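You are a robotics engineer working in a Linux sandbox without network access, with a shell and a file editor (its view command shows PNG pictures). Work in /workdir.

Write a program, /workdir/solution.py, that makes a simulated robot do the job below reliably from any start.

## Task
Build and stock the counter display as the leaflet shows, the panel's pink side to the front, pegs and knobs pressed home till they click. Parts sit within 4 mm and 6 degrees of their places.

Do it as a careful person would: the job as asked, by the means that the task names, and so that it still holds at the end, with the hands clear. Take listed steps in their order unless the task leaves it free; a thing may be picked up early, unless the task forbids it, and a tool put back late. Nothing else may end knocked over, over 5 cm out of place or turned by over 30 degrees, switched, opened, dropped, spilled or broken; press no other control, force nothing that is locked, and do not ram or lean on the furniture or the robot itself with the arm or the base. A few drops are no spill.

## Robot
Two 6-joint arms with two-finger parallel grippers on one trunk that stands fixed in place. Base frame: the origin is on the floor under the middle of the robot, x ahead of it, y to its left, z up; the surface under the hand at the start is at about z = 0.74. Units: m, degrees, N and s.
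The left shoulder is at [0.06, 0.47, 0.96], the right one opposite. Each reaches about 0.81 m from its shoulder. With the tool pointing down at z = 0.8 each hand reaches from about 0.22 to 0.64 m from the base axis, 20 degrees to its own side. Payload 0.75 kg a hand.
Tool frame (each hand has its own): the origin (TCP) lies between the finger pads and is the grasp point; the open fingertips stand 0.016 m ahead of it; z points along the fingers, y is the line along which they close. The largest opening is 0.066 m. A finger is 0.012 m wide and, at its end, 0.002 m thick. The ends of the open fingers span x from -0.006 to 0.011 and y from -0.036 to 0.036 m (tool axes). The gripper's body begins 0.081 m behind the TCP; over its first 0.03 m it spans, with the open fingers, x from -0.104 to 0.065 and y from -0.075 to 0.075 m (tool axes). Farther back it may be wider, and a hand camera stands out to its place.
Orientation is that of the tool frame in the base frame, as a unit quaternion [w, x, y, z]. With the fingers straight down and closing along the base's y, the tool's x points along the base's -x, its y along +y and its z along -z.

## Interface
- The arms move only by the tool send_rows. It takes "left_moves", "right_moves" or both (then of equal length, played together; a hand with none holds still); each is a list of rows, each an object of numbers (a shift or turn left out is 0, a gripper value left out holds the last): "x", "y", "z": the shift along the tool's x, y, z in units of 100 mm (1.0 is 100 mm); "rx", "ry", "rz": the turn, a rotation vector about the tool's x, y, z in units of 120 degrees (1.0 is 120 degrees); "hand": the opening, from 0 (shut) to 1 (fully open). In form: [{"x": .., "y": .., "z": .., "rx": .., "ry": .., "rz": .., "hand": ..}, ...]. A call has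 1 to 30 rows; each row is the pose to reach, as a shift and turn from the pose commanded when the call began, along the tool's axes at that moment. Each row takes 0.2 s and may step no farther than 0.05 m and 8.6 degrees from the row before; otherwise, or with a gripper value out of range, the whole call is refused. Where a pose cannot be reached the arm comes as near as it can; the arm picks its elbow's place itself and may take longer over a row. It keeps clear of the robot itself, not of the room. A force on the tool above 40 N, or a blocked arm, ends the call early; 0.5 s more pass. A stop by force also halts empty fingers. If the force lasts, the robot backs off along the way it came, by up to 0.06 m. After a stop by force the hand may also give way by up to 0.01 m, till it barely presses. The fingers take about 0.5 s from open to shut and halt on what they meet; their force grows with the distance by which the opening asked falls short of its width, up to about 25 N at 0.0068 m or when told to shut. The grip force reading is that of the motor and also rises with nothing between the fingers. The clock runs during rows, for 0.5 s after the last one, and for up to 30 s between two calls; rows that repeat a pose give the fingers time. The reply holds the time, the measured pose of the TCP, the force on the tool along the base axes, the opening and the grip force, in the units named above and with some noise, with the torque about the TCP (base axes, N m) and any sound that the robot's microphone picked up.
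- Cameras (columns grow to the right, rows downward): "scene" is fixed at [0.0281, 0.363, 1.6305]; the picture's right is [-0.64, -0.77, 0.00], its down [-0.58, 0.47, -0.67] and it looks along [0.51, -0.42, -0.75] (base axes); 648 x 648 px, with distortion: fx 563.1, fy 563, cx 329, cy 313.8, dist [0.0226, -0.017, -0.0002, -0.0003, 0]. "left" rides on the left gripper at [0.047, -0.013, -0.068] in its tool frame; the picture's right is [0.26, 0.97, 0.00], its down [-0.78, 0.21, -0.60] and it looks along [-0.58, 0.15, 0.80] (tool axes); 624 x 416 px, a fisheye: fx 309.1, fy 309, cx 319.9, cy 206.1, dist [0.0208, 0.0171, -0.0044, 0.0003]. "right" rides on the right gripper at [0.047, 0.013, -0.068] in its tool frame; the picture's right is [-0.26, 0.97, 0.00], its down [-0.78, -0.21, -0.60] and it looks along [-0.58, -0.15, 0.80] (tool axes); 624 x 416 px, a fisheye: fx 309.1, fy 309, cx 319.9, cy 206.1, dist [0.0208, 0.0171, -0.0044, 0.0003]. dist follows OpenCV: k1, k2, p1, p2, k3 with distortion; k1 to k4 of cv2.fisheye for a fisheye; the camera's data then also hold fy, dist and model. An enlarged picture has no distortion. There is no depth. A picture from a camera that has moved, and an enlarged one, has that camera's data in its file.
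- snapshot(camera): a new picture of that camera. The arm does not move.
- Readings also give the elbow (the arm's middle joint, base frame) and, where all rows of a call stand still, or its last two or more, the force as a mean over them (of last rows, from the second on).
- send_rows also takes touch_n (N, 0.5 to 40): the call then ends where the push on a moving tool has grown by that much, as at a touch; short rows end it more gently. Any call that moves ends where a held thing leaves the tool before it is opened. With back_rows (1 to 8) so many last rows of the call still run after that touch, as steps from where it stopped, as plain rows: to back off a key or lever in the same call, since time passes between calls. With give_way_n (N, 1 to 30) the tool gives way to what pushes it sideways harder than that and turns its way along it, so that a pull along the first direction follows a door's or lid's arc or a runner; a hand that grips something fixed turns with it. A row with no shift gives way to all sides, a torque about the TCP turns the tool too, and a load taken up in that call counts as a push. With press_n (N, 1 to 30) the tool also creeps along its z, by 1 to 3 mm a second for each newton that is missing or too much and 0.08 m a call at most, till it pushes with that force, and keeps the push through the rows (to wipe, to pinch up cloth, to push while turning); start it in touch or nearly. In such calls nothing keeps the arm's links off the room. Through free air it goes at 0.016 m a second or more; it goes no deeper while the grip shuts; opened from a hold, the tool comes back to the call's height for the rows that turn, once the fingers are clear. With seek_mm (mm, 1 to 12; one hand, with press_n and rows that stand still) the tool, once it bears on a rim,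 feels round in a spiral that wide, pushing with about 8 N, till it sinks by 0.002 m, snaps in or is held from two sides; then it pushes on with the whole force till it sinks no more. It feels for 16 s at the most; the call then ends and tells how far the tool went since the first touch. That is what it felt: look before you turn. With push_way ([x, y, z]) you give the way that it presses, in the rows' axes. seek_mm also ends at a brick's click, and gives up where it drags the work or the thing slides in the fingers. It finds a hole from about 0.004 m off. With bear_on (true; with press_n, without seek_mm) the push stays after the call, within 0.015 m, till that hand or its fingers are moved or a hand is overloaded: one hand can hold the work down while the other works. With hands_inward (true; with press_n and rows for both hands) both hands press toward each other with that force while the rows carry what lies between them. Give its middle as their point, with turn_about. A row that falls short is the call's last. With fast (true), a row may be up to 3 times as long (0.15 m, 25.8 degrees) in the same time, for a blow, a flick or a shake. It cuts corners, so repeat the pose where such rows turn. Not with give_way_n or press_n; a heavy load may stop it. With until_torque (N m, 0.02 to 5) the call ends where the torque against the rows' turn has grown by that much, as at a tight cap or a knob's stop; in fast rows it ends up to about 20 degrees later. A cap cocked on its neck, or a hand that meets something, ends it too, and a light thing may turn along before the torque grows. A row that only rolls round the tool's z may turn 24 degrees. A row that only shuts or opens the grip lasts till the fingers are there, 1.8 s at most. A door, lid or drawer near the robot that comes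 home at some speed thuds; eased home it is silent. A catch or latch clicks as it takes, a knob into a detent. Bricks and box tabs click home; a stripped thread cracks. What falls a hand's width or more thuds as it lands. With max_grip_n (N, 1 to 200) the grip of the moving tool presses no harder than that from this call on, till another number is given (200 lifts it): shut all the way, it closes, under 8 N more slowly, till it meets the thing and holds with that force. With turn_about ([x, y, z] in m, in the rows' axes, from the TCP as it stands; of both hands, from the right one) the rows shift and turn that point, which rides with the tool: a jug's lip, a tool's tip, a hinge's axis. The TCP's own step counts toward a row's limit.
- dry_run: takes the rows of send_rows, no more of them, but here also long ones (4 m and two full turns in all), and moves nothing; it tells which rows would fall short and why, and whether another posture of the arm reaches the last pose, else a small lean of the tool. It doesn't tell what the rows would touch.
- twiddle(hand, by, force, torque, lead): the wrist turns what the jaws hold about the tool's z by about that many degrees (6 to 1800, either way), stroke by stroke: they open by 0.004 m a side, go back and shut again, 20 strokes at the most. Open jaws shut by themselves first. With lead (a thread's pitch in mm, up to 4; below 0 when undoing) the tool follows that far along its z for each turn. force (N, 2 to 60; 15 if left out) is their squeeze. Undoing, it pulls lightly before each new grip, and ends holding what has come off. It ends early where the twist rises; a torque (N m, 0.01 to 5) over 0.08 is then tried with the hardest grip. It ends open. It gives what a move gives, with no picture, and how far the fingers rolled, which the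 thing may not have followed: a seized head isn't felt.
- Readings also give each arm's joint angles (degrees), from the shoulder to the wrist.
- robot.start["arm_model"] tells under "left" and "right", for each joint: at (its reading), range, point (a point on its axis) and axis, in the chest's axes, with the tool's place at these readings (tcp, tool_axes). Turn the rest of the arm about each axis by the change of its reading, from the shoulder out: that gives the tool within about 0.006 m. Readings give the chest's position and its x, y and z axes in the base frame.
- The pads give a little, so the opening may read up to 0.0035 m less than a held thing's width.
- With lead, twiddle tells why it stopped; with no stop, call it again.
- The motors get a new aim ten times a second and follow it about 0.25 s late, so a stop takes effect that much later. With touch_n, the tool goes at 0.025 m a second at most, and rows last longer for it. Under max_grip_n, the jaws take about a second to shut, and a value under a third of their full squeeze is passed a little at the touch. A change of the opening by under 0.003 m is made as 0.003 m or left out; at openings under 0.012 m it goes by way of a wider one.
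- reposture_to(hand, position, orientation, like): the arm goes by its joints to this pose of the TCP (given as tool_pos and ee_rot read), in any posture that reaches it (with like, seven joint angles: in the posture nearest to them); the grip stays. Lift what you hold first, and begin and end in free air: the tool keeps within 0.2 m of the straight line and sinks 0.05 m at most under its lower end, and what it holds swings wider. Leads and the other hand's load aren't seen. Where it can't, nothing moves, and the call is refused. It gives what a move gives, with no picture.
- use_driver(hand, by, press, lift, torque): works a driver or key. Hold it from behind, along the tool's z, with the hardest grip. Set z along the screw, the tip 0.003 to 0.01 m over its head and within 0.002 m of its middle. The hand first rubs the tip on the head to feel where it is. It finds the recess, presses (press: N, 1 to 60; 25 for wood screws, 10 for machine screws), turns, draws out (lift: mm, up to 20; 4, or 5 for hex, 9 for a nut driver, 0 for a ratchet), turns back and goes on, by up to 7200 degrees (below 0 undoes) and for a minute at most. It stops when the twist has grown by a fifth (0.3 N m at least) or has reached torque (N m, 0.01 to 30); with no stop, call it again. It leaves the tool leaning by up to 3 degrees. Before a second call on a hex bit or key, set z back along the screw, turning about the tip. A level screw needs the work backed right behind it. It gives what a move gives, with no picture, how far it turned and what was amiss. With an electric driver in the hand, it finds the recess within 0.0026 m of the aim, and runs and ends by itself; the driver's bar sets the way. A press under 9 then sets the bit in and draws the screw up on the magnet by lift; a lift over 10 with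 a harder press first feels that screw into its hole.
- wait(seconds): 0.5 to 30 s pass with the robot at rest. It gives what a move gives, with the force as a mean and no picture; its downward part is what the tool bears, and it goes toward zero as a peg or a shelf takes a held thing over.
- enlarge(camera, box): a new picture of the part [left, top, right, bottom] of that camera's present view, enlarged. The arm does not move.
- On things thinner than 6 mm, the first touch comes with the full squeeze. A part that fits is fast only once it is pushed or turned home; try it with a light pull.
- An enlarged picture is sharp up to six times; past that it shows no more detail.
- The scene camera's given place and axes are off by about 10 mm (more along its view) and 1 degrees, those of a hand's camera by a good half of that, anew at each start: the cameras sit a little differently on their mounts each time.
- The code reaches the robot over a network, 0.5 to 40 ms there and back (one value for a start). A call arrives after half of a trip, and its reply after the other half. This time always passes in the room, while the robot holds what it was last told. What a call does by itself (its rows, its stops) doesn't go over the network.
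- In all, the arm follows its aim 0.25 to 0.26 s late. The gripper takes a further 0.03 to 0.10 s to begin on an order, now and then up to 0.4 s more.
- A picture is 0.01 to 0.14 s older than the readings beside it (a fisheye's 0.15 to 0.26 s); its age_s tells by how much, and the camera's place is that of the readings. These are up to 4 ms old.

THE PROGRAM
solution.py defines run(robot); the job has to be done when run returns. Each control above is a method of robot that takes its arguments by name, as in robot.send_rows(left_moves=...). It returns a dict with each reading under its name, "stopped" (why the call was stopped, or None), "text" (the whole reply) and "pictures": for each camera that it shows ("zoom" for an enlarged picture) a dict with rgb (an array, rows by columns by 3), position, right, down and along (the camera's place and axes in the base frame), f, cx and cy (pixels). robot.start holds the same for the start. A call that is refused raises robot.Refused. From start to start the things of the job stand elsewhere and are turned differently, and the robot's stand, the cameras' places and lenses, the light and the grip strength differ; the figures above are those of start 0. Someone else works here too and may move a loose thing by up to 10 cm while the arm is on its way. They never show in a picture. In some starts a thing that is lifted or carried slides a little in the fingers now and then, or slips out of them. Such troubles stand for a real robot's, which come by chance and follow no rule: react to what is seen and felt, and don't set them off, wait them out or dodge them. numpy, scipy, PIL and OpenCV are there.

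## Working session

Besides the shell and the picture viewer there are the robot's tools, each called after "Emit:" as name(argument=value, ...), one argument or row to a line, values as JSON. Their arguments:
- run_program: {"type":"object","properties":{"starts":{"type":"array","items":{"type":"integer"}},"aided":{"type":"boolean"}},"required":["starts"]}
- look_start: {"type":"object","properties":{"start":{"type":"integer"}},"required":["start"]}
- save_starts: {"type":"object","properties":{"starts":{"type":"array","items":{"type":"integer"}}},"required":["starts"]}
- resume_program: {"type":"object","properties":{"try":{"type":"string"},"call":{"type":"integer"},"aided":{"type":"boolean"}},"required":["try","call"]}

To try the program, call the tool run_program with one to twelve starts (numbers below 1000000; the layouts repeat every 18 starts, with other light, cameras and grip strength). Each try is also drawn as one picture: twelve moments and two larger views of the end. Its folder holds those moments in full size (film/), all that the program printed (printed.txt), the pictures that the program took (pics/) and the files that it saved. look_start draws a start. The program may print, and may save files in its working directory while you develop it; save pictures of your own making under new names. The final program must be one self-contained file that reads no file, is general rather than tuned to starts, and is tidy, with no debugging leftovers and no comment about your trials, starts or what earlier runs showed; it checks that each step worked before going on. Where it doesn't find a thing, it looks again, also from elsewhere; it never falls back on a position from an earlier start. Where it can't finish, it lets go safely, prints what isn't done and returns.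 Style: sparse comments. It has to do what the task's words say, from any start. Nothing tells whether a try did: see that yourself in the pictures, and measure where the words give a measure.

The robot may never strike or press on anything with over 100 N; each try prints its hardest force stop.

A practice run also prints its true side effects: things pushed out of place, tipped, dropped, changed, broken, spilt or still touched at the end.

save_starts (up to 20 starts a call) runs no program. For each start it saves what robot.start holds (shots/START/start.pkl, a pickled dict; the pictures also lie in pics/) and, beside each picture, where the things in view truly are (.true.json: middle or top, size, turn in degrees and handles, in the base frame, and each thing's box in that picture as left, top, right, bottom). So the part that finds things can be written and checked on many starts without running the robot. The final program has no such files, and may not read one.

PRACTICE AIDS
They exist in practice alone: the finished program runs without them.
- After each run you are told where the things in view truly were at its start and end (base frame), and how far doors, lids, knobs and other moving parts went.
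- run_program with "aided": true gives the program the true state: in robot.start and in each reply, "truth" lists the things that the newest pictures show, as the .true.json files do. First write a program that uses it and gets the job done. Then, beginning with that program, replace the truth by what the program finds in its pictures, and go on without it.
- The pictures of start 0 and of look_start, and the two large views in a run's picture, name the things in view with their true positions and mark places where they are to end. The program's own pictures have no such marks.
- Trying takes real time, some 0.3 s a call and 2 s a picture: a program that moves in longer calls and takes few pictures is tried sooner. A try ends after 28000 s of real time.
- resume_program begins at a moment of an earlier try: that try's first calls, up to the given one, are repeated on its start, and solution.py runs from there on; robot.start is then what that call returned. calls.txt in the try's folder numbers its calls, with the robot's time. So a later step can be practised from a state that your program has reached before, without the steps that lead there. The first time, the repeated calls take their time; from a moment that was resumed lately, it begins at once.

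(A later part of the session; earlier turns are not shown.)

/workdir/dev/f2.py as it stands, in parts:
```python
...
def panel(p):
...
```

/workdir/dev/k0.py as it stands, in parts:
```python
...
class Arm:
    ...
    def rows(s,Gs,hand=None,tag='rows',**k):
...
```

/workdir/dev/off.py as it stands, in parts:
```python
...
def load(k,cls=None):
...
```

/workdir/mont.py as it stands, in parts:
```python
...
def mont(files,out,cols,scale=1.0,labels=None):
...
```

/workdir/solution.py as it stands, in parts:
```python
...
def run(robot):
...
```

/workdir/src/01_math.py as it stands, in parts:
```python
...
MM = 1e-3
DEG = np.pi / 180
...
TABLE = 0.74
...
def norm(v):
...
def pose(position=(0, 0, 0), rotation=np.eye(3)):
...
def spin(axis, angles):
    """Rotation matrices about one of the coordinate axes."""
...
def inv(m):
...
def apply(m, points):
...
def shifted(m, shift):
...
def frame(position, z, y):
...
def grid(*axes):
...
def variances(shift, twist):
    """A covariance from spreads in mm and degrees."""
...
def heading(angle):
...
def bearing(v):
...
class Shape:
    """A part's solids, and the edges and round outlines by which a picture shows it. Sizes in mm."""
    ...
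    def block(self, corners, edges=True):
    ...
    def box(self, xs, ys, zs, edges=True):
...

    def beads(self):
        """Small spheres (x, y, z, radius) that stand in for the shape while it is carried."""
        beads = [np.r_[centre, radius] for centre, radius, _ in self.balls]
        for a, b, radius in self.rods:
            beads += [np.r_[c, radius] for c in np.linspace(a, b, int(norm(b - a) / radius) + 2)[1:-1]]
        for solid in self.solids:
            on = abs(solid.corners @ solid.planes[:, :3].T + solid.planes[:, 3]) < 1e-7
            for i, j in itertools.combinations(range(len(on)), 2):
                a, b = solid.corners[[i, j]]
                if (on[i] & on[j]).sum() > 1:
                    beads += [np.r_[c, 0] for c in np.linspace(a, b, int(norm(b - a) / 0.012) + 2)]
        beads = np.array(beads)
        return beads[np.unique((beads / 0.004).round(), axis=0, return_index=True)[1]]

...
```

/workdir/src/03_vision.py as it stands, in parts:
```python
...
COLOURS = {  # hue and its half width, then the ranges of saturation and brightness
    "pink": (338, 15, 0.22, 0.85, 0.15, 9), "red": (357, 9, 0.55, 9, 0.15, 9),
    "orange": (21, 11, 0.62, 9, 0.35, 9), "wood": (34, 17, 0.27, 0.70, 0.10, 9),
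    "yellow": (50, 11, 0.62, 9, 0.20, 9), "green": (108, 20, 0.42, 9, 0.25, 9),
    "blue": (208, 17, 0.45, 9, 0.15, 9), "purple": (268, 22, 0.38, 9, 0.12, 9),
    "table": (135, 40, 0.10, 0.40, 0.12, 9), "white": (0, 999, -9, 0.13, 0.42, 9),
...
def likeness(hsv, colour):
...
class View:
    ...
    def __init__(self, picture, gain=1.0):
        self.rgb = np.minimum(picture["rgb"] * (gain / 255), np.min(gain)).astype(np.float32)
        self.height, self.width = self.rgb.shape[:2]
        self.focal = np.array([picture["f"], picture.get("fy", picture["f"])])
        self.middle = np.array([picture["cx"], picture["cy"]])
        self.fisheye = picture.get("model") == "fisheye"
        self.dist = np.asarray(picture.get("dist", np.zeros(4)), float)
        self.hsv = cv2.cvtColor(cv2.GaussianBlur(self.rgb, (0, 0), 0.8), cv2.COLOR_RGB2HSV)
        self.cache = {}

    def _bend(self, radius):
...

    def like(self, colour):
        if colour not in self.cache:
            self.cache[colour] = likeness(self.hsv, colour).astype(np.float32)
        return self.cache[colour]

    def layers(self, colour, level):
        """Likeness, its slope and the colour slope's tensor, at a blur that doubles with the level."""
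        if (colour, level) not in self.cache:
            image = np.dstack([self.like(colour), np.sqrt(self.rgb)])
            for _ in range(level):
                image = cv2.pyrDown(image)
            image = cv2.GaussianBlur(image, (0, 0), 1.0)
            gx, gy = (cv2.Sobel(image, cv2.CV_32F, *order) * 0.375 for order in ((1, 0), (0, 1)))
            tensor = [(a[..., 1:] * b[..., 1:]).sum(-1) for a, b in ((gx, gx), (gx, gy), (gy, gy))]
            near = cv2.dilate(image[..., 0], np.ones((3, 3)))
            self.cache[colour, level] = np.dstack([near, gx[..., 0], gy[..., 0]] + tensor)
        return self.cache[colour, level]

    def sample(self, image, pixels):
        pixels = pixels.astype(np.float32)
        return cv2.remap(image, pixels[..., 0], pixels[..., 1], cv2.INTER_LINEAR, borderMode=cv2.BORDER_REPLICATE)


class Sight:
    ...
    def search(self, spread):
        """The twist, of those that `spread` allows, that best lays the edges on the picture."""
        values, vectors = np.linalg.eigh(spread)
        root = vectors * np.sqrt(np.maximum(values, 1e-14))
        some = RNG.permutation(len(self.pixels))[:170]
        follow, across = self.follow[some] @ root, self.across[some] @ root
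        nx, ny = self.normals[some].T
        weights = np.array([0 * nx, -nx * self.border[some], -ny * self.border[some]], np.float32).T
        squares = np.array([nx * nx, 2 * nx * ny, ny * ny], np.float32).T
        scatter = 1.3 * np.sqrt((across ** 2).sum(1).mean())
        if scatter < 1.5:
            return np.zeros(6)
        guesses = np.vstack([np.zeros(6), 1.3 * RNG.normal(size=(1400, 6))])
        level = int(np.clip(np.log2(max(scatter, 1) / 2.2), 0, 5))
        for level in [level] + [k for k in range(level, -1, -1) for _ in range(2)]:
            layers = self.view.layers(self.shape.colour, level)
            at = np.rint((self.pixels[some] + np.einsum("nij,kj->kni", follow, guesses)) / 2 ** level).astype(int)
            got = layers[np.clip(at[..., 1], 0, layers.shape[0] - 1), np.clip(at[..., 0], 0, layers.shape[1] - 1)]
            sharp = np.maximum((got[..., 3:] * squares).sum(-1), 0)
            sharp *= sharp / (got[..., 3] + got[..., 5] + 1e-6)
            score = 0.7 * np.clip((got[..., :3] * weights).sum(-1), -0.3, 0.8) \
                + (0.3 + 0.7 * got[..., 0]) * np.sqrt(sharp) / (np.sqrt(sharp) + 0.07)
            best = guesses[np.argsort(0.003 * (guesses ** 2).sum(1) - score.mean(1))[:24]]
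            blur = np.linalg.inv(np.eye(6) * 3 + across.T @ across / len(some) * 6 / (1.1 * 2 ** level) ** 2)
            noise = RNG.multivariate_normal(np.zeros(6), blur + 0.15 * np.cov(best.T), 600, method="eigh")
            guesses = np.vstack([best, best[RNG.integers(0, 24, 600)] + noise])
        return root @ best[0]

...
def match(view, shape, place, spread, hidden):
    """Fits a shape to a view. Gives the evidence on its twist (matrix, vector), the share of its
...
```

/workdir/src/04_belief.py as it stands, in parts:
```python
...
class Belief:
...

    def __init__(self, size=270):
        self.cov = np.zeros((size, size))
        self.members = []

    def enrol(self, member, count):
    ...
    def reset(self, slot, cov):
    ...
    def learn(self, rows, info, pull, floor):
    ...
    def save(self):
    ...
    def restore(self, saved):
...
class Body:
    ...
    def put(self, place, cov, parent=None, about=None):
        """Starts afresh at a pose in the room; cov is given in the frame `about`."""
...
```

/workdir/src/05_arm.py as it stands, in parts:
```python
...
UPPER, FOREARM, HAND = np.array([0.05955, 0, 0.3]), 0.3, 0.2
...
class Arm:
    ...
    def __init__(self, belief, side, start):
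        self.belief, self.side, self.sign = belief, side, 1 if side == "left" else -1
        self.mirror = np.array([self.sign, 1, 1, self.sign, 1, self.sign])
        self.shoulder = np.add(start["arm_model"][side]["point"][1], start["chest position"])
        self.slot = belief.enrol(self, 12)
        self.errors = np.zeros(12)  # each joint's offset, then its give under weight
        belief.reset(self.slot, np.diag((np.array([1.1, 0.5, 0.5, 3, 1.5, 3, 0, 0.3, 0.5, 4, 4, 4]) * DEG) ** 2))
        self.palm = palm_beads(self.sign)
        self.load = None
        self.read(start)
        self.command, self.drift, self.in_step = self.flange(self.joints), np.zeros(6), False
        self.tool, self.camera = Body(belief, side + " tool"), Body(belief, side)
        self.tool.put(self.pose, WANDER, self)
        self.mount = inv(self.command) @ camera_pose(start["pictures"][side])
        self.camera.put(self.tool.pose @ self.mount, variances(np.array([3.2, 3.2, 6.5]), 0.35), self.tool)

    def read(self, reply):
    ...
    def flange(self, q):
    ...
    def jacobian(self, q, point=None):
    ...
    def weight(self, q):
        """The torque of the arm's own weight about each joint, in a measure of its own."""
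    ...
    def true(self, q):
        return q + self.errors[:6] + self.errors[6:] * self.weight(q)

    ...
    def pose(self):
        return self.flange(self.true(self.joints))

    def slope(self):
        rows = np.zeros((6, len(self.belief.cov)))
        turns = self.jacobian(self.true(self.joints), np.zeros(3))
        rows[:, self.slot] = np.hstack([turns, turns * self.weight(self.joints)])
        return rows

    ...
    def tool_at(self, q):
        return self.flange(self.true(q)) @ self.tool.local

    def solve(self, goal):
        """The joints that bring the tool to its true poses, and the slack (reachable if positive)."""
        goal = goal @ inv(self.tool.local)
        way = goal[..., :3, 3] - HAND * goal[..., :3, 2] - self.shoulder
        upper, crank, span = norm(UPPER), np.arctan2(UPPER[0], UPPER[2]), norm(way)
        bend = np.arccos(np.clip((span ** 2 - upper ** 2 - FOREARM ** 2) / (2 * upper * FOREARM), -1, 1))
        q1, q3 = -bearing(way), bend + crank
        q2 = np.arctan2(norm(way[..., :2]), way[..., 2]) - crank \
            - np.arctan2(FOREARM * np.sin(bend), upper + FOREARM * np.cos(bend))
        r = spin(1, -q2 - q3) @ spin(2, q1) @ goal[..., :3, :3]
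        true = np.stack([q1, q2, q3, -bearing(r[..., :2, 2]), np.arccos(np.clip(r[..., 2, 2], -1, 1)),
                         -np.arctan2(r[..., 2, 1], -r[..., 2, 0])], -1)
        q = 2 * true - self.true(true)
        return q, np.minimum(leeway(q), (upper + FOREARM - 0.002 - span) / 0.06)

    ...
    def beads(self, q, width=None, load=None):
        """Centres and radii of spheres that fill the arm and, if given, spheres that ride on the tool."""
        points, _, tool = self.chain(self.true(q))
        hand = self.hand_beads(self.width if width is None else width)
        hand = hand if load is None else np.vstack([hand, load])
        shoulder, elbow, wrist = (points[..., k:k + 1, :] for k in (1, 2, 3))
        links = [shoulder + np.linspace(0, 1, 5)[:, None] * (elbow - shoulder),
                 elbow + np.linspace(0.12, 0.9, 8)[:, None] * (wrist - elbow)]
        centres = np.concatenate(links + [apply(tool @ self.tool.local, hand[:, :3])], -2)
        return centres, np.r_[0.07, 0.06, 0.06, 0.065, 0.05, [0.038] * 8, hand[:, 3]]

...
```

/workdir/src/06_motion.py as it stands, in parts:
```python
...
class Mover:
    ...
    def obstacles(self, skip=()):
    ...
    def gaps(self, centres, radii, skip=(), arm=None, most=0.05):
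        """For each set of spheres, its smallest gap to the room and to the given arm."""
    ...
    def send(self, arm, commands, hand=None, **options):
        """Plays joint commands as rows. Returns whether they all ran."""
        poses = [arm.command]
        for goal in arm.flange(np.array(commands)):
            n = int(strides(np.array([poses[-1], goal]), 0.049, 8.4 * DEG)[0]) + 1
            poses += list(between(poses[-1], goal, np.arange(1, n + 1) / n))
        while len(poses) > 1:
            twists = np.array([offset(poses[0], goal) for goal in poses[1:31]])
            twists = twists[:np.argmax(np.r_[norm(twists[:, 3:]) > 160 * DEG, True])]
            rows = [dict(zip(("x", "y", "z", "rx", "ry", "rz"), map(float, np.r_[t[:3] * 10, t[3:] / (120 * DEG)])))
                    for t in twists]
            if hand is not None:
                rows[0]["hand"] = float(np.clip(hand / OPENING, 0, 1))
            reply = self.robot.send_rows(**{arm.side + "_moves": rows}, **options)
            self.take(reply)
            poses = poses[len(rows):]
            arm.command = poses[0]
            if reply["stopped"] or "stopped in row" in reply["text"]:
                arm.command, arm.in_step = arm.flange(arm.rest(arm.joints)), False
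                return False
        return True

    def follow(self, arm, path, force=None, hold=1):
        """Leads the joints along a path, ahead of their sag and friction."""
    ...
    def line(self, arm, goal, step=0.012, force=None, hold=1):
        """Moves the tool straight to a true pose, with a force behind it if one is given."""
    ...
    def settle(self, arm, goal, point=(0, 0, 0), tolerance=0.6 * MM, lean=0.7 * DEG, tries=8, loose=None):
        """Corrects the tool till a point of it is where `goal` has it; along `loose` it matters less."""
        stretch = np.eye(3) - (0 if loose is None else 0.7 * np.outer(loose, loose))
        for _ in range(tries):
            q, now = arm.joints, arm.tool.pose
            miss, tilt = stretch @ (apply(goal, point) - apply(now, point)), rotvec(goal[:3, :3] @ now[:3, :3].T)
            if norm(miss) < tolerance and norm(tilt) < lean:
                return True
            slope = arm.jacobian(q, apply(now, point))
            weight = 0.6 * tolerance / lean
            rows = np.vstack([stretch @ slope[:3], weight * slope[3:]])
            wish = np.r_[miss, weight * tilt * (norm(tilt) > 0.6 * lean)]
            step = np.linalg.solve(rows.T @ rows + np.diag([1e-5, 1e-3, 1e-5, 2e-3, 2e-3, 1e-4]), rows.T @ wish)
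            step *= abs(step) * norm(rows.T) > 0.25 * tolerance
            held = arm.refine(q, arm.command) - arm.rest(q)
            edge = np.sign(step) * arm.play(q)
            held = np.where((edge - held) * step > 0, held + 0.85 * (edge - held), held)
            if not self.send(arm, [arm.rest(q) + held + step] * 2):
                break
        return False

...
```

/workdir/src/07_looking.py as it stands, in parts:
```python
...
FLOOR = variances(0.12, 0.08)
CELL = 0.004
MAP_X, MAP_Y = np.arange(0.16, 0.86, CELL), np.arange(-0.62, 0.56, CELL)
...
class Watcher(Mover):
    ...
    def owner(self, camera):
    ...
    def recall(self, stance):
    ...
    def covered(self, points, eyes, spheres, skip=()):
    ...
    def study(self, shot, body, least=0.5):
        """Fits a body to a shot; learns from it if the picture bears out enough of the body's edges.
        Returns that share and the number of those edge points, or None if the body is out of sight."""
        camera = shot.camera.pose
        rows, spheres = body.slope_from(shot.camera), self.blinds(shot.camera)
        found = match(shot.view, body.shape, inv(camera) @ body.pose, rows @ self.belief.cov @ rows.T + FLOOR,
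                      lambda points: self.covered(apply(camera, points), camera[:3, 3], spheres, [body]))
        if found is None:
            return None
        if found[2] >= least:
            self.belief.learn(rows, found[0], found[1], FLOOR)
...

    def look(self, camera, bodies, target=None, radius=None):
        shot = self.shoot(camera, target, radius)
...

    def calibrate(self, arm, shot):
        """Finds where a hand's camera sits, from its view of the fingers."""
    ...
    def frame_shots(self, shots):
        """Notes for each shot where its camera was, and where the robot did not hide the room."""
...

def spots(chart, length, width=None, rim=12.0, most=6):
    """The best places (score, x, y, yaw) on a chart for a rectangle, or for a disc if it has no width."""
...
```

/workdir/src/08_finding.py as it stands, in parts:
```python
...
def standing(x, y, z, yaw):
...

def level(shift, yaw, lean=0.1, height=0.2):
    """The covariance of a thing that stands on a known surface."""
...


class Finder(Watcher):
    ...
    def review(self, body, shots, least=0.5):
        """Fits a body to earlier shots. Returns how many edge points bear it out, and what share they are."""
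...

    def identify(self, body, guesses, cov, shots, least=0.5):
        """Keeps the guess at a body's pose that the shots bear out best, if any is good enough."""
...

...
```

```bash
cd /workdir; python3 - <<'EOF'
p='src/05_arm.py';s=open(p).read()
s=s.replace('''        self.slot = belief.enrol(self, 12)
        self.errors = np.zeros(12)  # each joint's offset, then its give under weight
        belief.reset(self.slot, np.diag((np.array([1.1, 0.5, 0.5, 3, 1.5, 3, 0, 0.3, 0.5, 4, 4, 4]) * DEG) ** 2))
''','''        self.slot = belief.enrol(self, 15)
        self.errors = np.zeros(15)  # each joint's offset, its give under weight, and the shoulder's shift
        belief.reset(self.slot, np.diag(np.r_[np.array([0.9, 0.4, 0.4, 3, 1.5, 3, 0, 0.3, 0.5, 4, 4, 4]) * DEG,
                                              [5 * MM] * 3] ** 2))
''')
s=s.replace("self.errors[6:] * self.weight(q)","self.errors[6:12] * self.weight(q)")
s=s.replace('''        return self.flange(self.true(self.joints))
''','''        return shifted(self.flange(self.true(self.joints)), self.errors[12:])
''')
s=s.replace('''self.jacobian(self.true(self.joints), np.zeros(3))
        rows[:, self.slot] = np.hstack([turns, turns * self.weight(self.joints)])''','''self.jacobian(self.true(self.joints), -self.errors[12:])
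        rows[:, self.slot] = np.hstack([turns, turns * self.weight(self.joints), np.eye(6, 3)])''')
s=s.replace("return self.flange(self.true(q)) @ self.tool.local","return shifted(self.flange(self.true(q)), self.errors[12:]) @ self.tool.local")
s=s.replace("- HAND * goal[..., :3, 2] - self.shoulder","- HAND * goal[..., :3, 2] - self.shoulder - self.errors[12:]")
s=s.replace("        return centres, np.r_[0.07","        return centres + self.errors[12:], np.r_[0.07")
open(p,'w').write(s)
p='src/06_motion.py';s=open(p).read()
s=s.replace("slope = arm.jacobian(q, apply(now, point))","slope = arm.jacobian(arm.true(q), apply(now, point) - arm.errors[12:])")
s=s.replace('''            if reply["stopped"] or "stopped in row" in reply["text"]:''','''            if reply["stopped"] or any(words in reply["text"] for words in ("stopped in row", "out of reach")):''')
open(p,'w').write(s)
p='src/07_looking.py';s=open(p).read()
old=s[s.index("        found = match(shot.view, body.shape"):s.index("    def look(")]
new='''        blur = 0.5 * norm(body.position - camera[:3, 3]) / shot.view.focal[0] / MM
        floor = FLOOR + variances(blur, blur * MM / body.shape.radius() / DEG)
        found = match(shot.view, body.shape, inv(camera) @ body.pose, rows @ self.belief.cov @ rows.T + floor,
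                      lambda points: self.covered(apply(camera, points), camera[:3, 3], spheres, [body]))
        if found is None:
            return None
        if found[2] >= least:
            self.belief.learn(rows, found[0], found[1], floor)
        return found[2], found[3]

'''
s=s.replace(old,new);open(p,'w').write(s)
p='src/01_math.py';s=open(p).read()
s=s.replace('''    def beads(self):''','''    def radius(self):
        return max(solid.radius for solid in self.solids)

    def beads(self):''');open(p,'w').write(s)
p='src/04_belief.py';s=open(p).read();s=s.replace("size=270","size=200");open(p,'w').write(s)

p='src/08_finding.py';s=open(p).read()
s=s[:s.index("    def identify(")]+'''    def identify(self, bodies, guesses, cov, shots, least=0.5):
        """Keeps the guess at the bodies' poses that the shots bear out best, if any is good enough."""
        before = self.belief.save()
        best = (0.0, before)
        for guess in guesses:
            for body, place in zip(bodies, guess):
                body.put(place, cov)
            ahead = sorted(shots, key=lambda shot: -apply(inv(shot.place), guess[0][:3, 3])[2] /
                           norm(shot.place[:3, 3] - guess[0][:3, 3]) ** 1.5)
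            good, share = np.mean([self.review(body, ahead, least) for body in bodies], 0)
            if good * share > best[0] and share > 0.7 * least:
                best = (good * share, self.belief.save())
            self.belief.restore(before)
        self.belief.restore(best[1])
        return best[0] > 0

    def vacant(self, height, margin=0.004):
        """The places of a chart that nothing known takes up."""
        points = grid(MAP_X, MAP_Y, [height])[:, None]
        return (self.gaps(points, 0.0) > margin).reshape(len(MAP_X), -1)

    def fix(self, place, xs, ys, top):
        """Notes a rack: its extent in mm about a place, and the height of its top."""
        level_place = standing(*place[:2, 3], TABLE, bearing(place[:3, 0]))
        self.fixtures.append((Shape("wood").box(xs, ys, (0, top), False), level_place))

    def find_base(self, shots):
        height = TABLE + BASE_HEIGHT * MM
        for _, x, y, yaw in spots(self.chart(shots, "white", height), 330, 150, 20, 3):
            if self.identify([self.base], [[standing(x, y, height, yaw + half)] for half in (0, np.pi)],
                             level(20, 5), shots, 0.65):
                return

    def find_sheets(self, shots):
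        _, x, y, yaw = spots(self.chart(shots, "pink", 0.80, 0.865), 273, 30, 16, 1)[0]
        if self.identify([self.panel], [[standing(x, y, 0.875, facing(x, y, yaw))]], level(10, 2, 2.0, 1.5), shots):
            foot = self.panel.pose @ pose(-PANEL_HEIGHT * MM * Z)
            beside = standing(*apply(foot, -0.048 * Y)[:2], 0.794, bearing(foot[:3, 0]))
            if self.identify([self.header], [[beside]], level(5, 1, 2.0, 1.5), shots, 0.4):
                self.fix(self.header.pose, (-146, 146), (-13, 65), 18)
                self.fix(self.header.pose, (-172, 172), (14, 38), 6)

    def find_posts(self, shots):
        ends = np.array(spots(self.chart(shots, "wood", 0.84, 0.89, 0.94), 22, None, 8, 2))[:, 1:3]
        yaw = bearing(ends[1] - ends[0]) + np.pi / 2
        guesses = [[standing(x, y, 0.954, yaw + half) @ pose(-4 * MM * X) for x, y in ends] for half in (0, np.pi)]
        if self.identify(self.posts, guesses, level(4, 4, 0.7, 1.0), shots):
            for post in self.posts:
                self.fix(post.pose, (-17, 24), (-36, 36), 34)

    def find_cards(self, shots):
        found = np.array([spots(self.chart(shots, card.shape.colour, 0.775, 0.815), 48, 8, 8, 1)[0] for card in self.cards])
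        middle, square = found[:, 1:3].mean(0), cv2.minAreaRect(found[:, 1:3].astype(np.float32))[2] * DEG
        yaw = max((square, square + np.pi / 2), key=lambda yaw: np.cos(2 * (found[:, 3] - yaw)).sum())
        yaw = facing(*middle, yaw)
        if self.identify(self.cards, [[standing(x, y, 0.8105, yaw) for _, x, y, _ in found]], level(2, 2, 1.5, 1.0), shots):
            self.fix(standing(*middle, 0, yaw), (-76, 76), (-46, 46), 13)
            self.fix(standing(*middle, 0, yaw), (-102, 102), (-12, 12), 6)

    def find_pegs(self, shots):
        chart = self.chart(shots, "steel", 0.761) * self.vacant(0.765, 0.01)
        chart *= cv2.dilate(self.chart(shots, "wood", 0.752), np.ones((13, 13))) > 0.4
        places = np.array(spots(chart, 52, 10, 8, 4))[:, 1:3]
        middle = places.mean(0)
        yaw = bearing(np.linalg.svd(places - middle)[2][1])
        guesses = [[frame((x, y, 0.7605), heading(yaw + half), Z) @ pose(0.023 * Z) for x, y in places] for half in (0, np.pi)]
        if self.identify(self.pegs, guesses, variances(np.array([2.5, 0.7, 3]), np.array([1.5, 3, 0])), shots):
            middle = np.mean([apply(peg.pose, -0.0235 * Z) for peg in self.pegs], 0)
            self.fix(standing(*middle, yaw), (-13, 13), (-86, 86), 16)
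            self.fix(standing(*middle, yaw), (-12, 12), (-108, 108), 6)

    def find_rest(self, shots):
        """Notes the low rack that may be empty, and the leaflet."""
        score, x, y, yaw = spots(self.chart(shots, "wood", 0.748) * self.vacant(0.747, 0.006), 88, 32, 8, 1)[0]
        if score > 0.35:
            self.fix(standing(x, y, 0, yaw), (-45, 45), (-16, 16), 8)
            self.fix(standing(x, y, 0, yaw), (-68, 68), (-11, 11), 6)
        paper = (self.chart(shots, "white", 0.745) * self.vacant(0.765, 0.02) > 0.6).astype(np.uint8)
        outlines = cv2.findContours(cv2.morphologyEx(paper, cv2.MORPH_OPEN, np.ones((3, 3))), cv2.RETR_EXTERNAL,
                                    cv2.CHAIN_APPROX_SIMPLE)[0]
        if outlines:
            hull = cv2.approxPolyDP(cv2.convexHull(max(outlines, key=cv2.contourArea)), 2, True)[:, 0]
            hull = np.column_stack([MAP_X[hull[:, 1]], MAP_Y[hull[:, 0]]])
            a, b = max(zip(hull, np.roll(hull, 1, 0)), key=lambda e: abs(e[1][1] - e[0][1]) - 2 * (e[0][0] + e[1][0]))
            half = norm(b - a) / 2 / MM + 10
            board = [(u, v, z) for u in (-half, half + 80) for v, z in ((0, 0), (80, 300), (200, 0))]
            middle = (a + b) / 2
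            self.fixtures.append((Shape("white").block(board, False), standing(*middle, TABLE, facing(*middle, bearing(b - a)))))

    def find_knob(self, knob, shots):
        chart = self.chart(shots, "pink", 0.755) * self.vacant(0.76)
        for score, x, y, _ in spots(chart, 26, None, 8, 3):
            if score > 0.2 and self.identify([knob], [[pose((x, y, 0.754))]], variances(3, 0), shots):
                return

    def find_tub(self, tub, shots):
        chart = self.chart(shots, tub.shape.colour, 0.782) * self.vacant(0.77)
        for score, x, y, _ in spots(chart, 42, None, 8, 4):
            if score > 0.08 and self.identify([tub], [[pose((x, y, 0.782))]], level(3, 0, 0.3, 0.5), shots):
                return

    def find_all(self, shots):
        searches = [([self.base], self.find_base), ([self.panel, self.header], self.find_sheets),
                    (self.posts, self.find_posts), (self.cards, self.find_cards), (self.pegs, self.find_pegs)]
        for bodies, find in searches:
            if not all(body.known for body in bodies):
                self.frame_shots(shots)
                find(shots)
        self.find_rest(shots)
        for bodies, find in ((self.tubs, self.find_tub), (self.knobs, self.find_knob)):
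            for body in bodies:
                if not body.known:
                    find(body, shots)
'''
s=s.replace('''def level(shift''','''def facing(x, y, yaw):
    """Of yaw and its opposite, the one that turns a thing's front to the robot."""
    return yaw + np.pi * (heading(yaw + np.pi / 2) @ (x, y, 0) < 0)


def level(shift''')
open(p,'w').write(s)
EOF
cd dev; sed -i 's/^    print(.    .,round(time.time()-t0).*$/    print("    ",round(time.time()-t0),"s",[round(bearing(p.pose[:3,0])\/DEG) for p in w.posts],[round(bearing(p.pose[:3,2])\/DEG) for p in w.pegs],len(w.fixtures),w.fixtures[-1][1][:2,3],round(bearing(w.fixtures[-1][1][:3,0])\/DEG),w.fixtures[-2][1][:2,3])/' d4.py
(python3 d4.py 0 1 4 6 > /tmp/a.txt 2>&1 &  python3 d4.py 9 11 14 16 > /tmp/b.txt 2>&1; wait); cat /tmp/a.txt /tmp/b.txt
```

```text
0 base[7,-15,0] panel[23,-19,1] heade[16,-18,0] post[16,-16,2] post[14,-15,2] peg[4,-12,0] peg[3,-13,-1] red c[0,-14,0] yello[1,-15,-1] blue [2,-16,-1] purpl[1,-13,0] knob[15,-15,0] knob[17,-12,4] black[11,-12,0] orang[4,-8,0] green[6,-11,0]
     10 s [179, -174] [-2, 1, 0, -3] 11 [ 0.724 -0.424] -90 [0.476 0.208]
1 base[2,4,0] panel[7,5,1] heade[2,5,-1] post[1,4,1] post[0,3,1] peg[3,3,0] peg[4,3,0] red c[4,5,0] yello[3,4,0] blue [3,4,0] purpl[4,4,0] knob[1,4,-3] knob[2,6,-1] black[2,4,0] orang[2,5,0] green[1,5,0]
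     9 s [180, -174] [-3, 0, -1, -1] 11 [ 0.76  -0.324] -90 [0.46  0.224]
4 base[-2,3,0] panel[0,3,-1] heade[-1,3,1] post[-1,1,2] post[-2,1,2] peg[-1,4,-1] peg[-1,3,-1] red c[-3,5,0] yello[-3,1,-1] blue [-2,4,-1] purpl[-3,6,-1] knob[-2,3,-2] knob[-3,3,-1] black[-3,3,0] orang[-2,3,0] green[-1,2,0]
     10 s [179, -180] [-2, 2, 0, -1] 11 [ 0.76  -0.192] -90 [0.46  0.224]
6 base[-1,2,0] panel[1,2,-2] heade[0,1,0] post[-1,2,1] post[-1,1,2] peg[1,1,0] peg[0,1,0] red c[0,2,1] yello[-1,-2,-1] blue [0,2,0] purpl[-1,1,0] knob[-1,2,-2] knob[0,2,-3] black[0,1,0] orang[-1,3,0] green[0,3,0]
     10 s [-180, 179] [-2, -1, -1, 0] 11 [ 0.736 -0.352] -97 [0.46 0.2 ]
9 base[4,0,0] panel[13,-1,1] heade[7,0,0] post[8,0,1] post[5,0,1] peg[9,-22,1] red c[2,2,1] yello[1,-2,-1] blue [3,0,0] purpl[2,1,0] knob[7,2,3] knob[8,3,-2] black[6,1,0] orang[3,1,0] green[2,3,0]
     10 s [179, -175] [-96, -89, -96, -93] 11 [ 0.772 -0.276] -90 [0.468 0.22 ]
11 base[3,0,0] panel[13,-6,1] heade[7,-5,0] post[8,-4,2] post[5,-4,2] peg[1,-1,-1] peg[-1,-2,-1] red c[-2,-3,0] yello[-2,-6,-2] blue [-1,-2,-1] purpl[-6,-1,-1] knob[8,1,2] knob[7,-1,-3] black[5,0,0] orang[1,0,0] green[6,-3,0]
     10 s [179, -174] [0, -1, -1, -1] 11 [ 0.7   -0.158] -124 [0.468 0.192]
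14 base[6,-7,0] panel[16,-9,1] heade[11,-8,-1] post[11,-8,1] post[12,-7,1] peg[2,-6,0] peg[3,-5,0] red c[1,-7,0] yello[2,-11,-1] blue [2,-7,-1] purpl[1,-6,0] knob[12,-4,-4] knob[9,-7,-3] black[3,-3,0] orang[0,-7,0] green[9,-3,0]
     9 s [179, 178] [1, -2, -3, -1] 11 [ 0.774 -0.288] -91 [0.472 0.216]
16 base[4,-1,0] panel[15,-4,-1] heade[9,-3,0] post[8,-3,1] post[7,-2,2] peg[9,-19,0] red c[2,-1,0] yello[1,-4,-2] blue [2,-2,0] purpl[1,-2,0] knob[7,0,-1] knob[9,-1,-1] black[6,0,0] orang[5,2,0] green[2,2,0]
     9 s [179, -179] [68, 70, 71, 81] 11 [ 0.69  -0.314] -89 [0.468 0.268]
```

```bash
cd /workdir; for d in runs/017_*; do echo $d $(stat -c %y $d/pics/000_scene.png | cut -c12-19) $(stat -c %y $d/log.txt | cut -c12-19) $(stat -c %y $d/film.png | cut -c12-19); done; ls -la --time-style=full-iso runs/017_start6/pics/*.png | cut -c30-120
```

```text
runs/017_start0 00:00:00 20:48:52 00:00:00
runs/017_start1 00:00:00 20:48:13 00:00:00
runs/017_start11 00:00:00 20:48:17 00:00:00
runs/017_start14 00:00:00 20:48:09 00:00:00
runs/017_start16 00:00:00 20:48:11 00:00:00
runs/017_start4 00:00:00 20:48:38 00:00:00
runs/017_start6 00:00:00 20:48:42 00:00:00
runs/017_start9 00:00:00 20:48:52 00:00:00
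94 1970-01-01 00:00:00.000000000 +0000 runs/017_start6/pics/000_left.png
25 1970-01-01 00:00:00.000000000 +0000 runs/017_start6/pics/000_right.png
40 1970-01-01 00:00:00.000000000 +0000 runs/017_start6/pics/000_scene.png
18 1970-01-01 00:00:00.000000000 +0000 runs/017_start6/pics/006_scene.png
27 1970-01-01 00:00:00.000000000 +0000 runs/017_start6/pics/007_zoom.png
83 1970-01-01 00:00:00.000000000 +0000 runs/017_start6/pics/009_left.png
46 1970-01-01 00:00:00.000000000 +0000 runs/017_start6/pics/012_left.png
47 1970-01-01 00:00:00.000000000 +0000 runs/017_start6/pics/014_left.png
54 1970-01-01 00:00:00.000000000 +0000 runs/017_start6/pics/017_left.png
03 1970-01-01 00:00:00.000000000 +0000 runs/017_start6/pics/019_left.png
42 1970-01-01 00:00:00.000000000 +0000 runs/017_start6/pics/023_right.png
88 1970-01-01 00:00:00.000000000 +0000 runs/017_start6/pics/026_right.png
49 1970-01-01 00:00:00.000000000 +0000 runs/017_start6/pics/028_right.png
30 1970-01-01 00:00:00.000000000 +0000 runs/017_start6/pics/031_right.png
36 1970-01-01 00:00:00.000000000 +0000 runs/017_start6/pics/033_right.png
```

```bash
cd /workdir; python3 - <<'EOF'
p='src/07_looking.py';s=open(p).read()
old=s[s.index("def spots("):]
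new='''def spots(chart, length, width=None, rim=8.0, most=1, row=(0,)):
    """The best places (score, x, y, yaw) on a chart for a rectangle, for several of them side by side
    in a row, or for a disc if it has no width."""
    half = int((length / 2 + max(row) + 2 * rim) * MM / CELL)
    points = grid(*[np.arange(-half, half + 1)] * 2) * CELL / MM
    yaws = np.arange(0, 180, min(15.0, 450 / (length / 2 + max(row)))) * DEG if width else np.zeros(1)
    scores = []
    for yaw in yaws:
        turned = points @ spin(2, yaw)[:2, :2]
        outside = np.min([(abs(turned - [0, side]) - [length / 2, width / 2]).max(1) for side in row], 0) \\
            if width else norm(points) - length / 2
        inner, outer = np.clip(0.5 - outside / 4, 0, 1), (outside > rim / 2) & (outside < 1.5 * rim)
        kernel = (inner / inner.sum() - outer / outer.sum()).reshape(2 * half + 1, -1).astype(np.float32)
        scores.append(cv2.filter2D(chart, -1, kernel, borderType=cv2.BORDER_CONSTANT))
    best, turned = np.max(scores, 0), yaws[np.argmax(scores, 0)]
    found = []
    for _ in range(most):
        i, j = np.unravel_index(best.argmax(), best.shape)
        found.append((best[i, j], MAP_X[i], MAP_Y[j], turned[i, j]))
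        cv2.circle(best, (int(j), int(i)), int(max(20, 0.6 * (width or length)) * MM / CELL), -1, -1)
    return found
'''
s=s.replace(old,new)
s=s.replace('''        if found is None:
            return None
        if found[2] >= least:''','''        shot.view.forget()
        if found is None:
            return None
        if found[2] >= least:''')
open(p,'w').write(s)

p='src/03_vision.py';s=open(p).read()
old=s[s.index("    def like(self"):s.index("    def sample(")]
new='''    def like(self, colour):
        if colour not in self.cache:
            self.cache = {colour: likeness(self.hsv, colour).astype(np.float32)}
        return self.cache[colour]

    def forget(self):
        self.cache = {key: value for key, value in self.cache.items() if key in COLOURS}

    def layers(self, colour, level, low, high):
        """Likeness, its slope and the colour slope's tensor in a window, at a blur that doubles with the level."""
        window = np.s_[low[1]:high[1], low[0]:high[0]]
        if (colour, level) not in self.cache:
            image = np.dstack([self.like(colour)[window], np.sqrt(self.rgb[window])])
            for _ in range(level):
                image = cv2.pyrDown(image)
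            image = cv2.GaussianBlur(image, (0, 0), 1.0)
            gx, gy = (cv2.Sobel(image, cv2.CV_32F, *order) * 0.375 for order in ((1, 0), (0, 1)))
            tensor = [(a[..., 1:] * b[..., 1:]).sum(-1) for a, b in ((gx, gx), (gx, gy), (gy, gy))]
            near = cv2.dilate(image[..., 0], np.ones((3, 3)))
            self.cache[colour, level] = np.dstack([near, gx[..., 0], gy[..., 0]] + tensor)
        return self.cache[colour, level]

'''
# simpler: no caching of layers on the view at all
new='''    def like(self, colour):
        if colour != self.colour:
            self.colour, self.likeness = colour, likeness(self.hsv, colour).astype(np.float32)
        return self.likeness

    def layers(self, colour, levels, window):
        """Likeness, its slope and the colour slope's tensor in a window, at blurs that double with the level."""
        image = np.dstack([self.like(colour)[window], np.sqrt(self.rgb[window])])
        for _ in range(levels + 1):
            blurred = cv2.GaussianBlur(image, (0, 0), 1.0)
            gx, gy = (cv2.Sobel(blurred, cv2.CV_32F, *order) * 0.375 for order in ((1, 0), (0, 1)))
            tensor = [np.einsum("ijk,ijk->ij", a[..., 1:], b[..., 1:]) for a, b in ((gx, gx), (gx, gy), (gy, gy))]
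            yield np.dstack([cv2.dilate(blurred[..., 0], np.ones((3, 3))), gx[..., 0], gy[..., 0]] + tensor)
            image = cv2.pyrDown(image)

'''
s=s.replace(old,new).replace("        self.cache = {}\n","        self.colour = self.likeness = None\n")
s=s.replace('''        for level in [level] + [k for k in range(level, -1, -1) for _ in range(2)]:
            layers = self.view.layers(self.shape.colour, level)
            at = np.rint((self.pixels[some] + np.einsum("nij,kj->kni", follow, guesses)) / 2 ** level).astype(int)
''','''        low = np.maximum(self.pixels.min(0) - 4 * scatter - 8, 0).astype(int)
        high = (self.pixels.max(0) + 4 * scatter + 8).astype(int)
        pyramid = list(self.view.layers(self.shape.colour, level, np.s_[low[1]:high[1], low[0]:high[0]]))
        for level in [level] + [k for k in range(level, -1, -1) for _ in range(2)]:
            layers = pyramid[level]
            moved = (guesses @ follow.reshape(-1, 6).T).reshape(len(guesses), -1, 2)
            at = np.rint((self.pixels[some] - low + moved) / 2 ** level).astype(int)
''')
open(p,'w').write(s)
p='src/07_looking.py';s=open(p).read();s=s.replace("        shot.view.forget()\n","");open(p,'w').write(s)

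p='src/08_finding.py';s=open(p).read()
old=s[s.index('        chart *= cv2.dilate(self.chart(shots, "wood", 0.752)'):s.index("        if self.identify(self.pegs")]
new='''        row = np.array([-69, -23, 23, 69])
        _, x, y, yaw = spots(chart, 52, 10, row=row)[0]
        places = (x, y, 0.7605) + row[:, None] * MM * heading(yaw + np.pi / 2)
        guesses = [[frame(place, heading(yaw + half), Z) @ pose(0.023 * Z) for place in places] for half in (0, np.pi)]
'''
s=s.replace(old,new)
s=s.replace('''            a, b = max(zip(hull, np.roll(hull, 1, 0)), key=lambda e: abs(e[1][1] - e[0][1]) - 2 * (e[0][0] + e[1][0]))
''','''            a, b = max(zip(hull, np.roll(hull, 1, 0)),
                       key=lambda ends: np.ptp(ends, 0)[1] * (np.mean(ends, 0)[0] < hull[:, 0].max() - 0.02))
''')
s=s.replace("273, 30, 16, 1)[0]","273, 30, 16)[0]").replace("48, 8, 8, 1)[0]","48, 8)[0]").replace("88, 32, 8, 1)[0]","88, 32)[0]").replace("22, None, 8, 2)","22, most=2)").replace("26, None, 8, 3)","26, most=3)").replace("42, None, 8, 4)","42, most=4)")
open(p,'w').write(s)
EOF
cd dev; (python3 d4.py 0 1 4 6 > /tmp/a.txt 2>&1 &  /usr/bin/time -v python3 d4.py 9 11 14 16 > /tmp/b.txt 2>&1; wait); cat /tmp/a.txt /tmp/b.txt | grep "^  \|MISS\|Maximum res\|Error"
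```

```text
     9 s [178, -175] [2, -1, -3, -1] 11 [ 0.724 -0.424] -90 [0.476 0.208]
     8 s [-180, -179] [-3, -1, -1, -1] 11 [ 0.76 -0.32] -90 [0.46  0.224]
     9 s [179, -180] [2, -1, 0, -1] 11 [ 0.762 -0.188] -88 [0.46  0.224]
     9 s [180, 180] [-1, -1, -1, -2] 11 [ 0.738 -0.372] -97 [0.468 0.196]
```

```bash
cd /workdir/dev; python3 -c "
import subprocess,resource
print(subprocess.run('python3 d4.py 9 11 14 16',shell=True,capture_output=True,text=True).stdout);print(resource.getrusage(resource.RUSAGE_CHILDREN).ru_maxrss/1e3)" | grep "^  \|MISS\|^[0-9.]*$\|Error"; python3 -m cProfile -s cumtime d4.py 0 | head -45 | cut -c1-130 | tail -38
```

```text
     9 s [179, -174] [-1, 0, -2, 0] 11 [ 0.772 -0.35 ] -90 [0.468 0.22 ]
     9 s [180, 180] [0, -1, -1, -1] 11 [ 0.772 -0.138] -170 [0.464 0.192]
     8 s [179, -178] [2, -1, -2, -3] 11 [ 0.774 -0.288] -91 [0.472 0.212]
     8 s [178, -180] [-1, -1, 0, 0] 11 [ 0.694 -0.342] -89 [0.468 0.272]

320.832
    423/1    0.003    0.000   10.359   10.359 {built-in method builtins.exec}
        1    0.001    0.001   10.359   10.359 d4.py:1(<module>)
        1    0.000    0.000    9.252    9.252 08_finding.py:154(find_all)
       11    0.000    0.000    5.509    0.501 08_finding.py:53(identify)
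       25    0.002    0.000    5.502    0.220 08_finding.py:42(review)
      250    0.007    0.000    5.397    0.022 07_looking.py:95(study)
      260    0.072    0.000    4.893    0.019 03_vision.py:176(match)
      202    1.357    0.007    2.808    0.014 03_vision.py:126(search)
   177837    1.968    0.000    1.968    0.000 {method 'reduce' of 'numpy.ufunc' objects}
        1    0.000    0.000    1.714    1.714 08_finding.py:79(find_base)
       15    0.020    0.001    1.556    0.104 07_looking.py:148(chart)
        1    0.000    0.000    1.548    1.548 08_finding.py:112(find_pegs)
      462    0.039    0.000    1.380    0.003 03_vision.py:90(__init__)
        1    0.000    0.000    1.210    1.210 08_finding.py:103(find_cards)
        1    0.000    0.000    1.182    1.182 08_finding.py:95(find_posts)
    35319    0.358    0.000    1.166    0.000 numeric.py:1556(cross)
    46129    0.017    0.000    1.103    0.000 {method 'sum' of 'numpy.ndarray' objects}
    46129    0.011    0.000    1.086    0.000 _methods.py:49(_sum)
        5    0.021    0.004    1.085    0.217 07_looking.py:161(frame_shots)
       63    0.002    0.000    0.909    0.014 __init__.py:1(<module>)
    11194    0.099    0.000    0.880    0.000 01_math.py:284(ring_of)
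        3    0.000    0.000    0.874    0.291 08_finding.py:148(find_tub)
        1    0.001    0.001    0.786    0.786 08_finding.py:86(find_sheets)
    86008    0.332    0.000    0.785    0.000 _linalg.py:2623(norm)
      442    0.001    0.000    0.752    0.002 07_looking.py:103(<lambda>)
      442    0.022    0.000    0.748    0.002 07_looking.py:87(covered)
   107029    0.197    0.000    0.740    0.000 numeric.py:1482(moveaxis)
       14    0.023    0.002    0.614    0.044 07_looking.py:176(spots)
     5792    0.265    0.000    0.611    0.000 03_vision.py:48(project)
    25878    0.019    0.000    0.573    0.000 01_math.py:30(norm)
    13511    0.308    0.000    0.544    0.000 01_math.py:155(blocks)
     1139    0.001    0.000    0.542    0.000 03_vision.py:67(like)
        2    0.000    0.000    0.539    0.269 08_finding.py:142(find_knob)
      184    0.448    0.002    0.536    0.003 03_vision.py:14(likeness)
      231    0.501    0.002    0.501    0.002 {filter2D}
        1    0.000    0.000    0.501    0.501 off.py:9(load)
        8    0.000    0.000    0.479    0.060 08_finding.py:69(vacant)
        8    0.008    0.001    0.477    0.060 06_motion.py:39(gaps)
```

```bash
cd /workdir; python3 - <<'EOF'
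p='src/08_finding.py';s=open(p).read()
old=s[s.index('        paper = ('):s.index('            hull = np.column_stack')]
new='''        paper = cv2.blur(self.chart(shots, "white", 0.745) * self.vacant(0.765, 0.02), (3, 3)) > 0.45
        outlines = cv2.findContours(paper.astype(np.uint8), cv2.RETR_EXTERNAL, cv2.CHAIN_APPROX_SIMPLE)[0]
        if outlines:
            hull = cv2.approxPolyDP(cv2.convexHull(max(outlines, key=cv2.contourArea)), 2, True)[:, 0]
'''
s=s.replace(old,new);open(p,'w').write(s)
EOF
cat > dev/d7.py <<'EOF'
from d4 import *
def plan_view(w,sc=900):
    im=np.full((int(.8*sc),int(1.3*sc),3),255,np.uint8)
    P=lambda p:np.round(np.stack([(.55-p[...,1])*sc,(.95-p[...,0])*sc],-1)).astype(np.int32)
    for sh,pl in w.obstacles():
        for so in sh.solids: cv2.polylines(im,[cv2.convexHull(P(apply(pl,so.corners)))],True,{'wood':(0,90,160),'pink':(180,0,255),'green':(0,200,0),'orange':(0,140,255)}.get(sh.colour,(0,0,0)),1)
    cv2.line(im,tuple(map(int,P(np.array([.185,.55])))),tuple(map(int,P(np.array([.185,-.7])))),(99,99,99))
    return im,P
if __name__=='__main__':
  ims=[]
  for k in (0,1,4,6,9,11,14,16):
    w,shots=load(k,Finder)
    for s in shots:
        w.recall(s.stance);w.calibrate(w.owner(s.camera),s)
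    w.find_all(shots);im,P=plan_view(w,450);ims.append(im)
    w.robot=None;w.lenses=None;pickle.dump(w,open(f'/workdir/data/w_{k}.pkl','wb'))
  mont(ims,'/workdir/v/a.png',3,1)
EOF
cd dev; python3 d7.py
```

```text
(no output)
```

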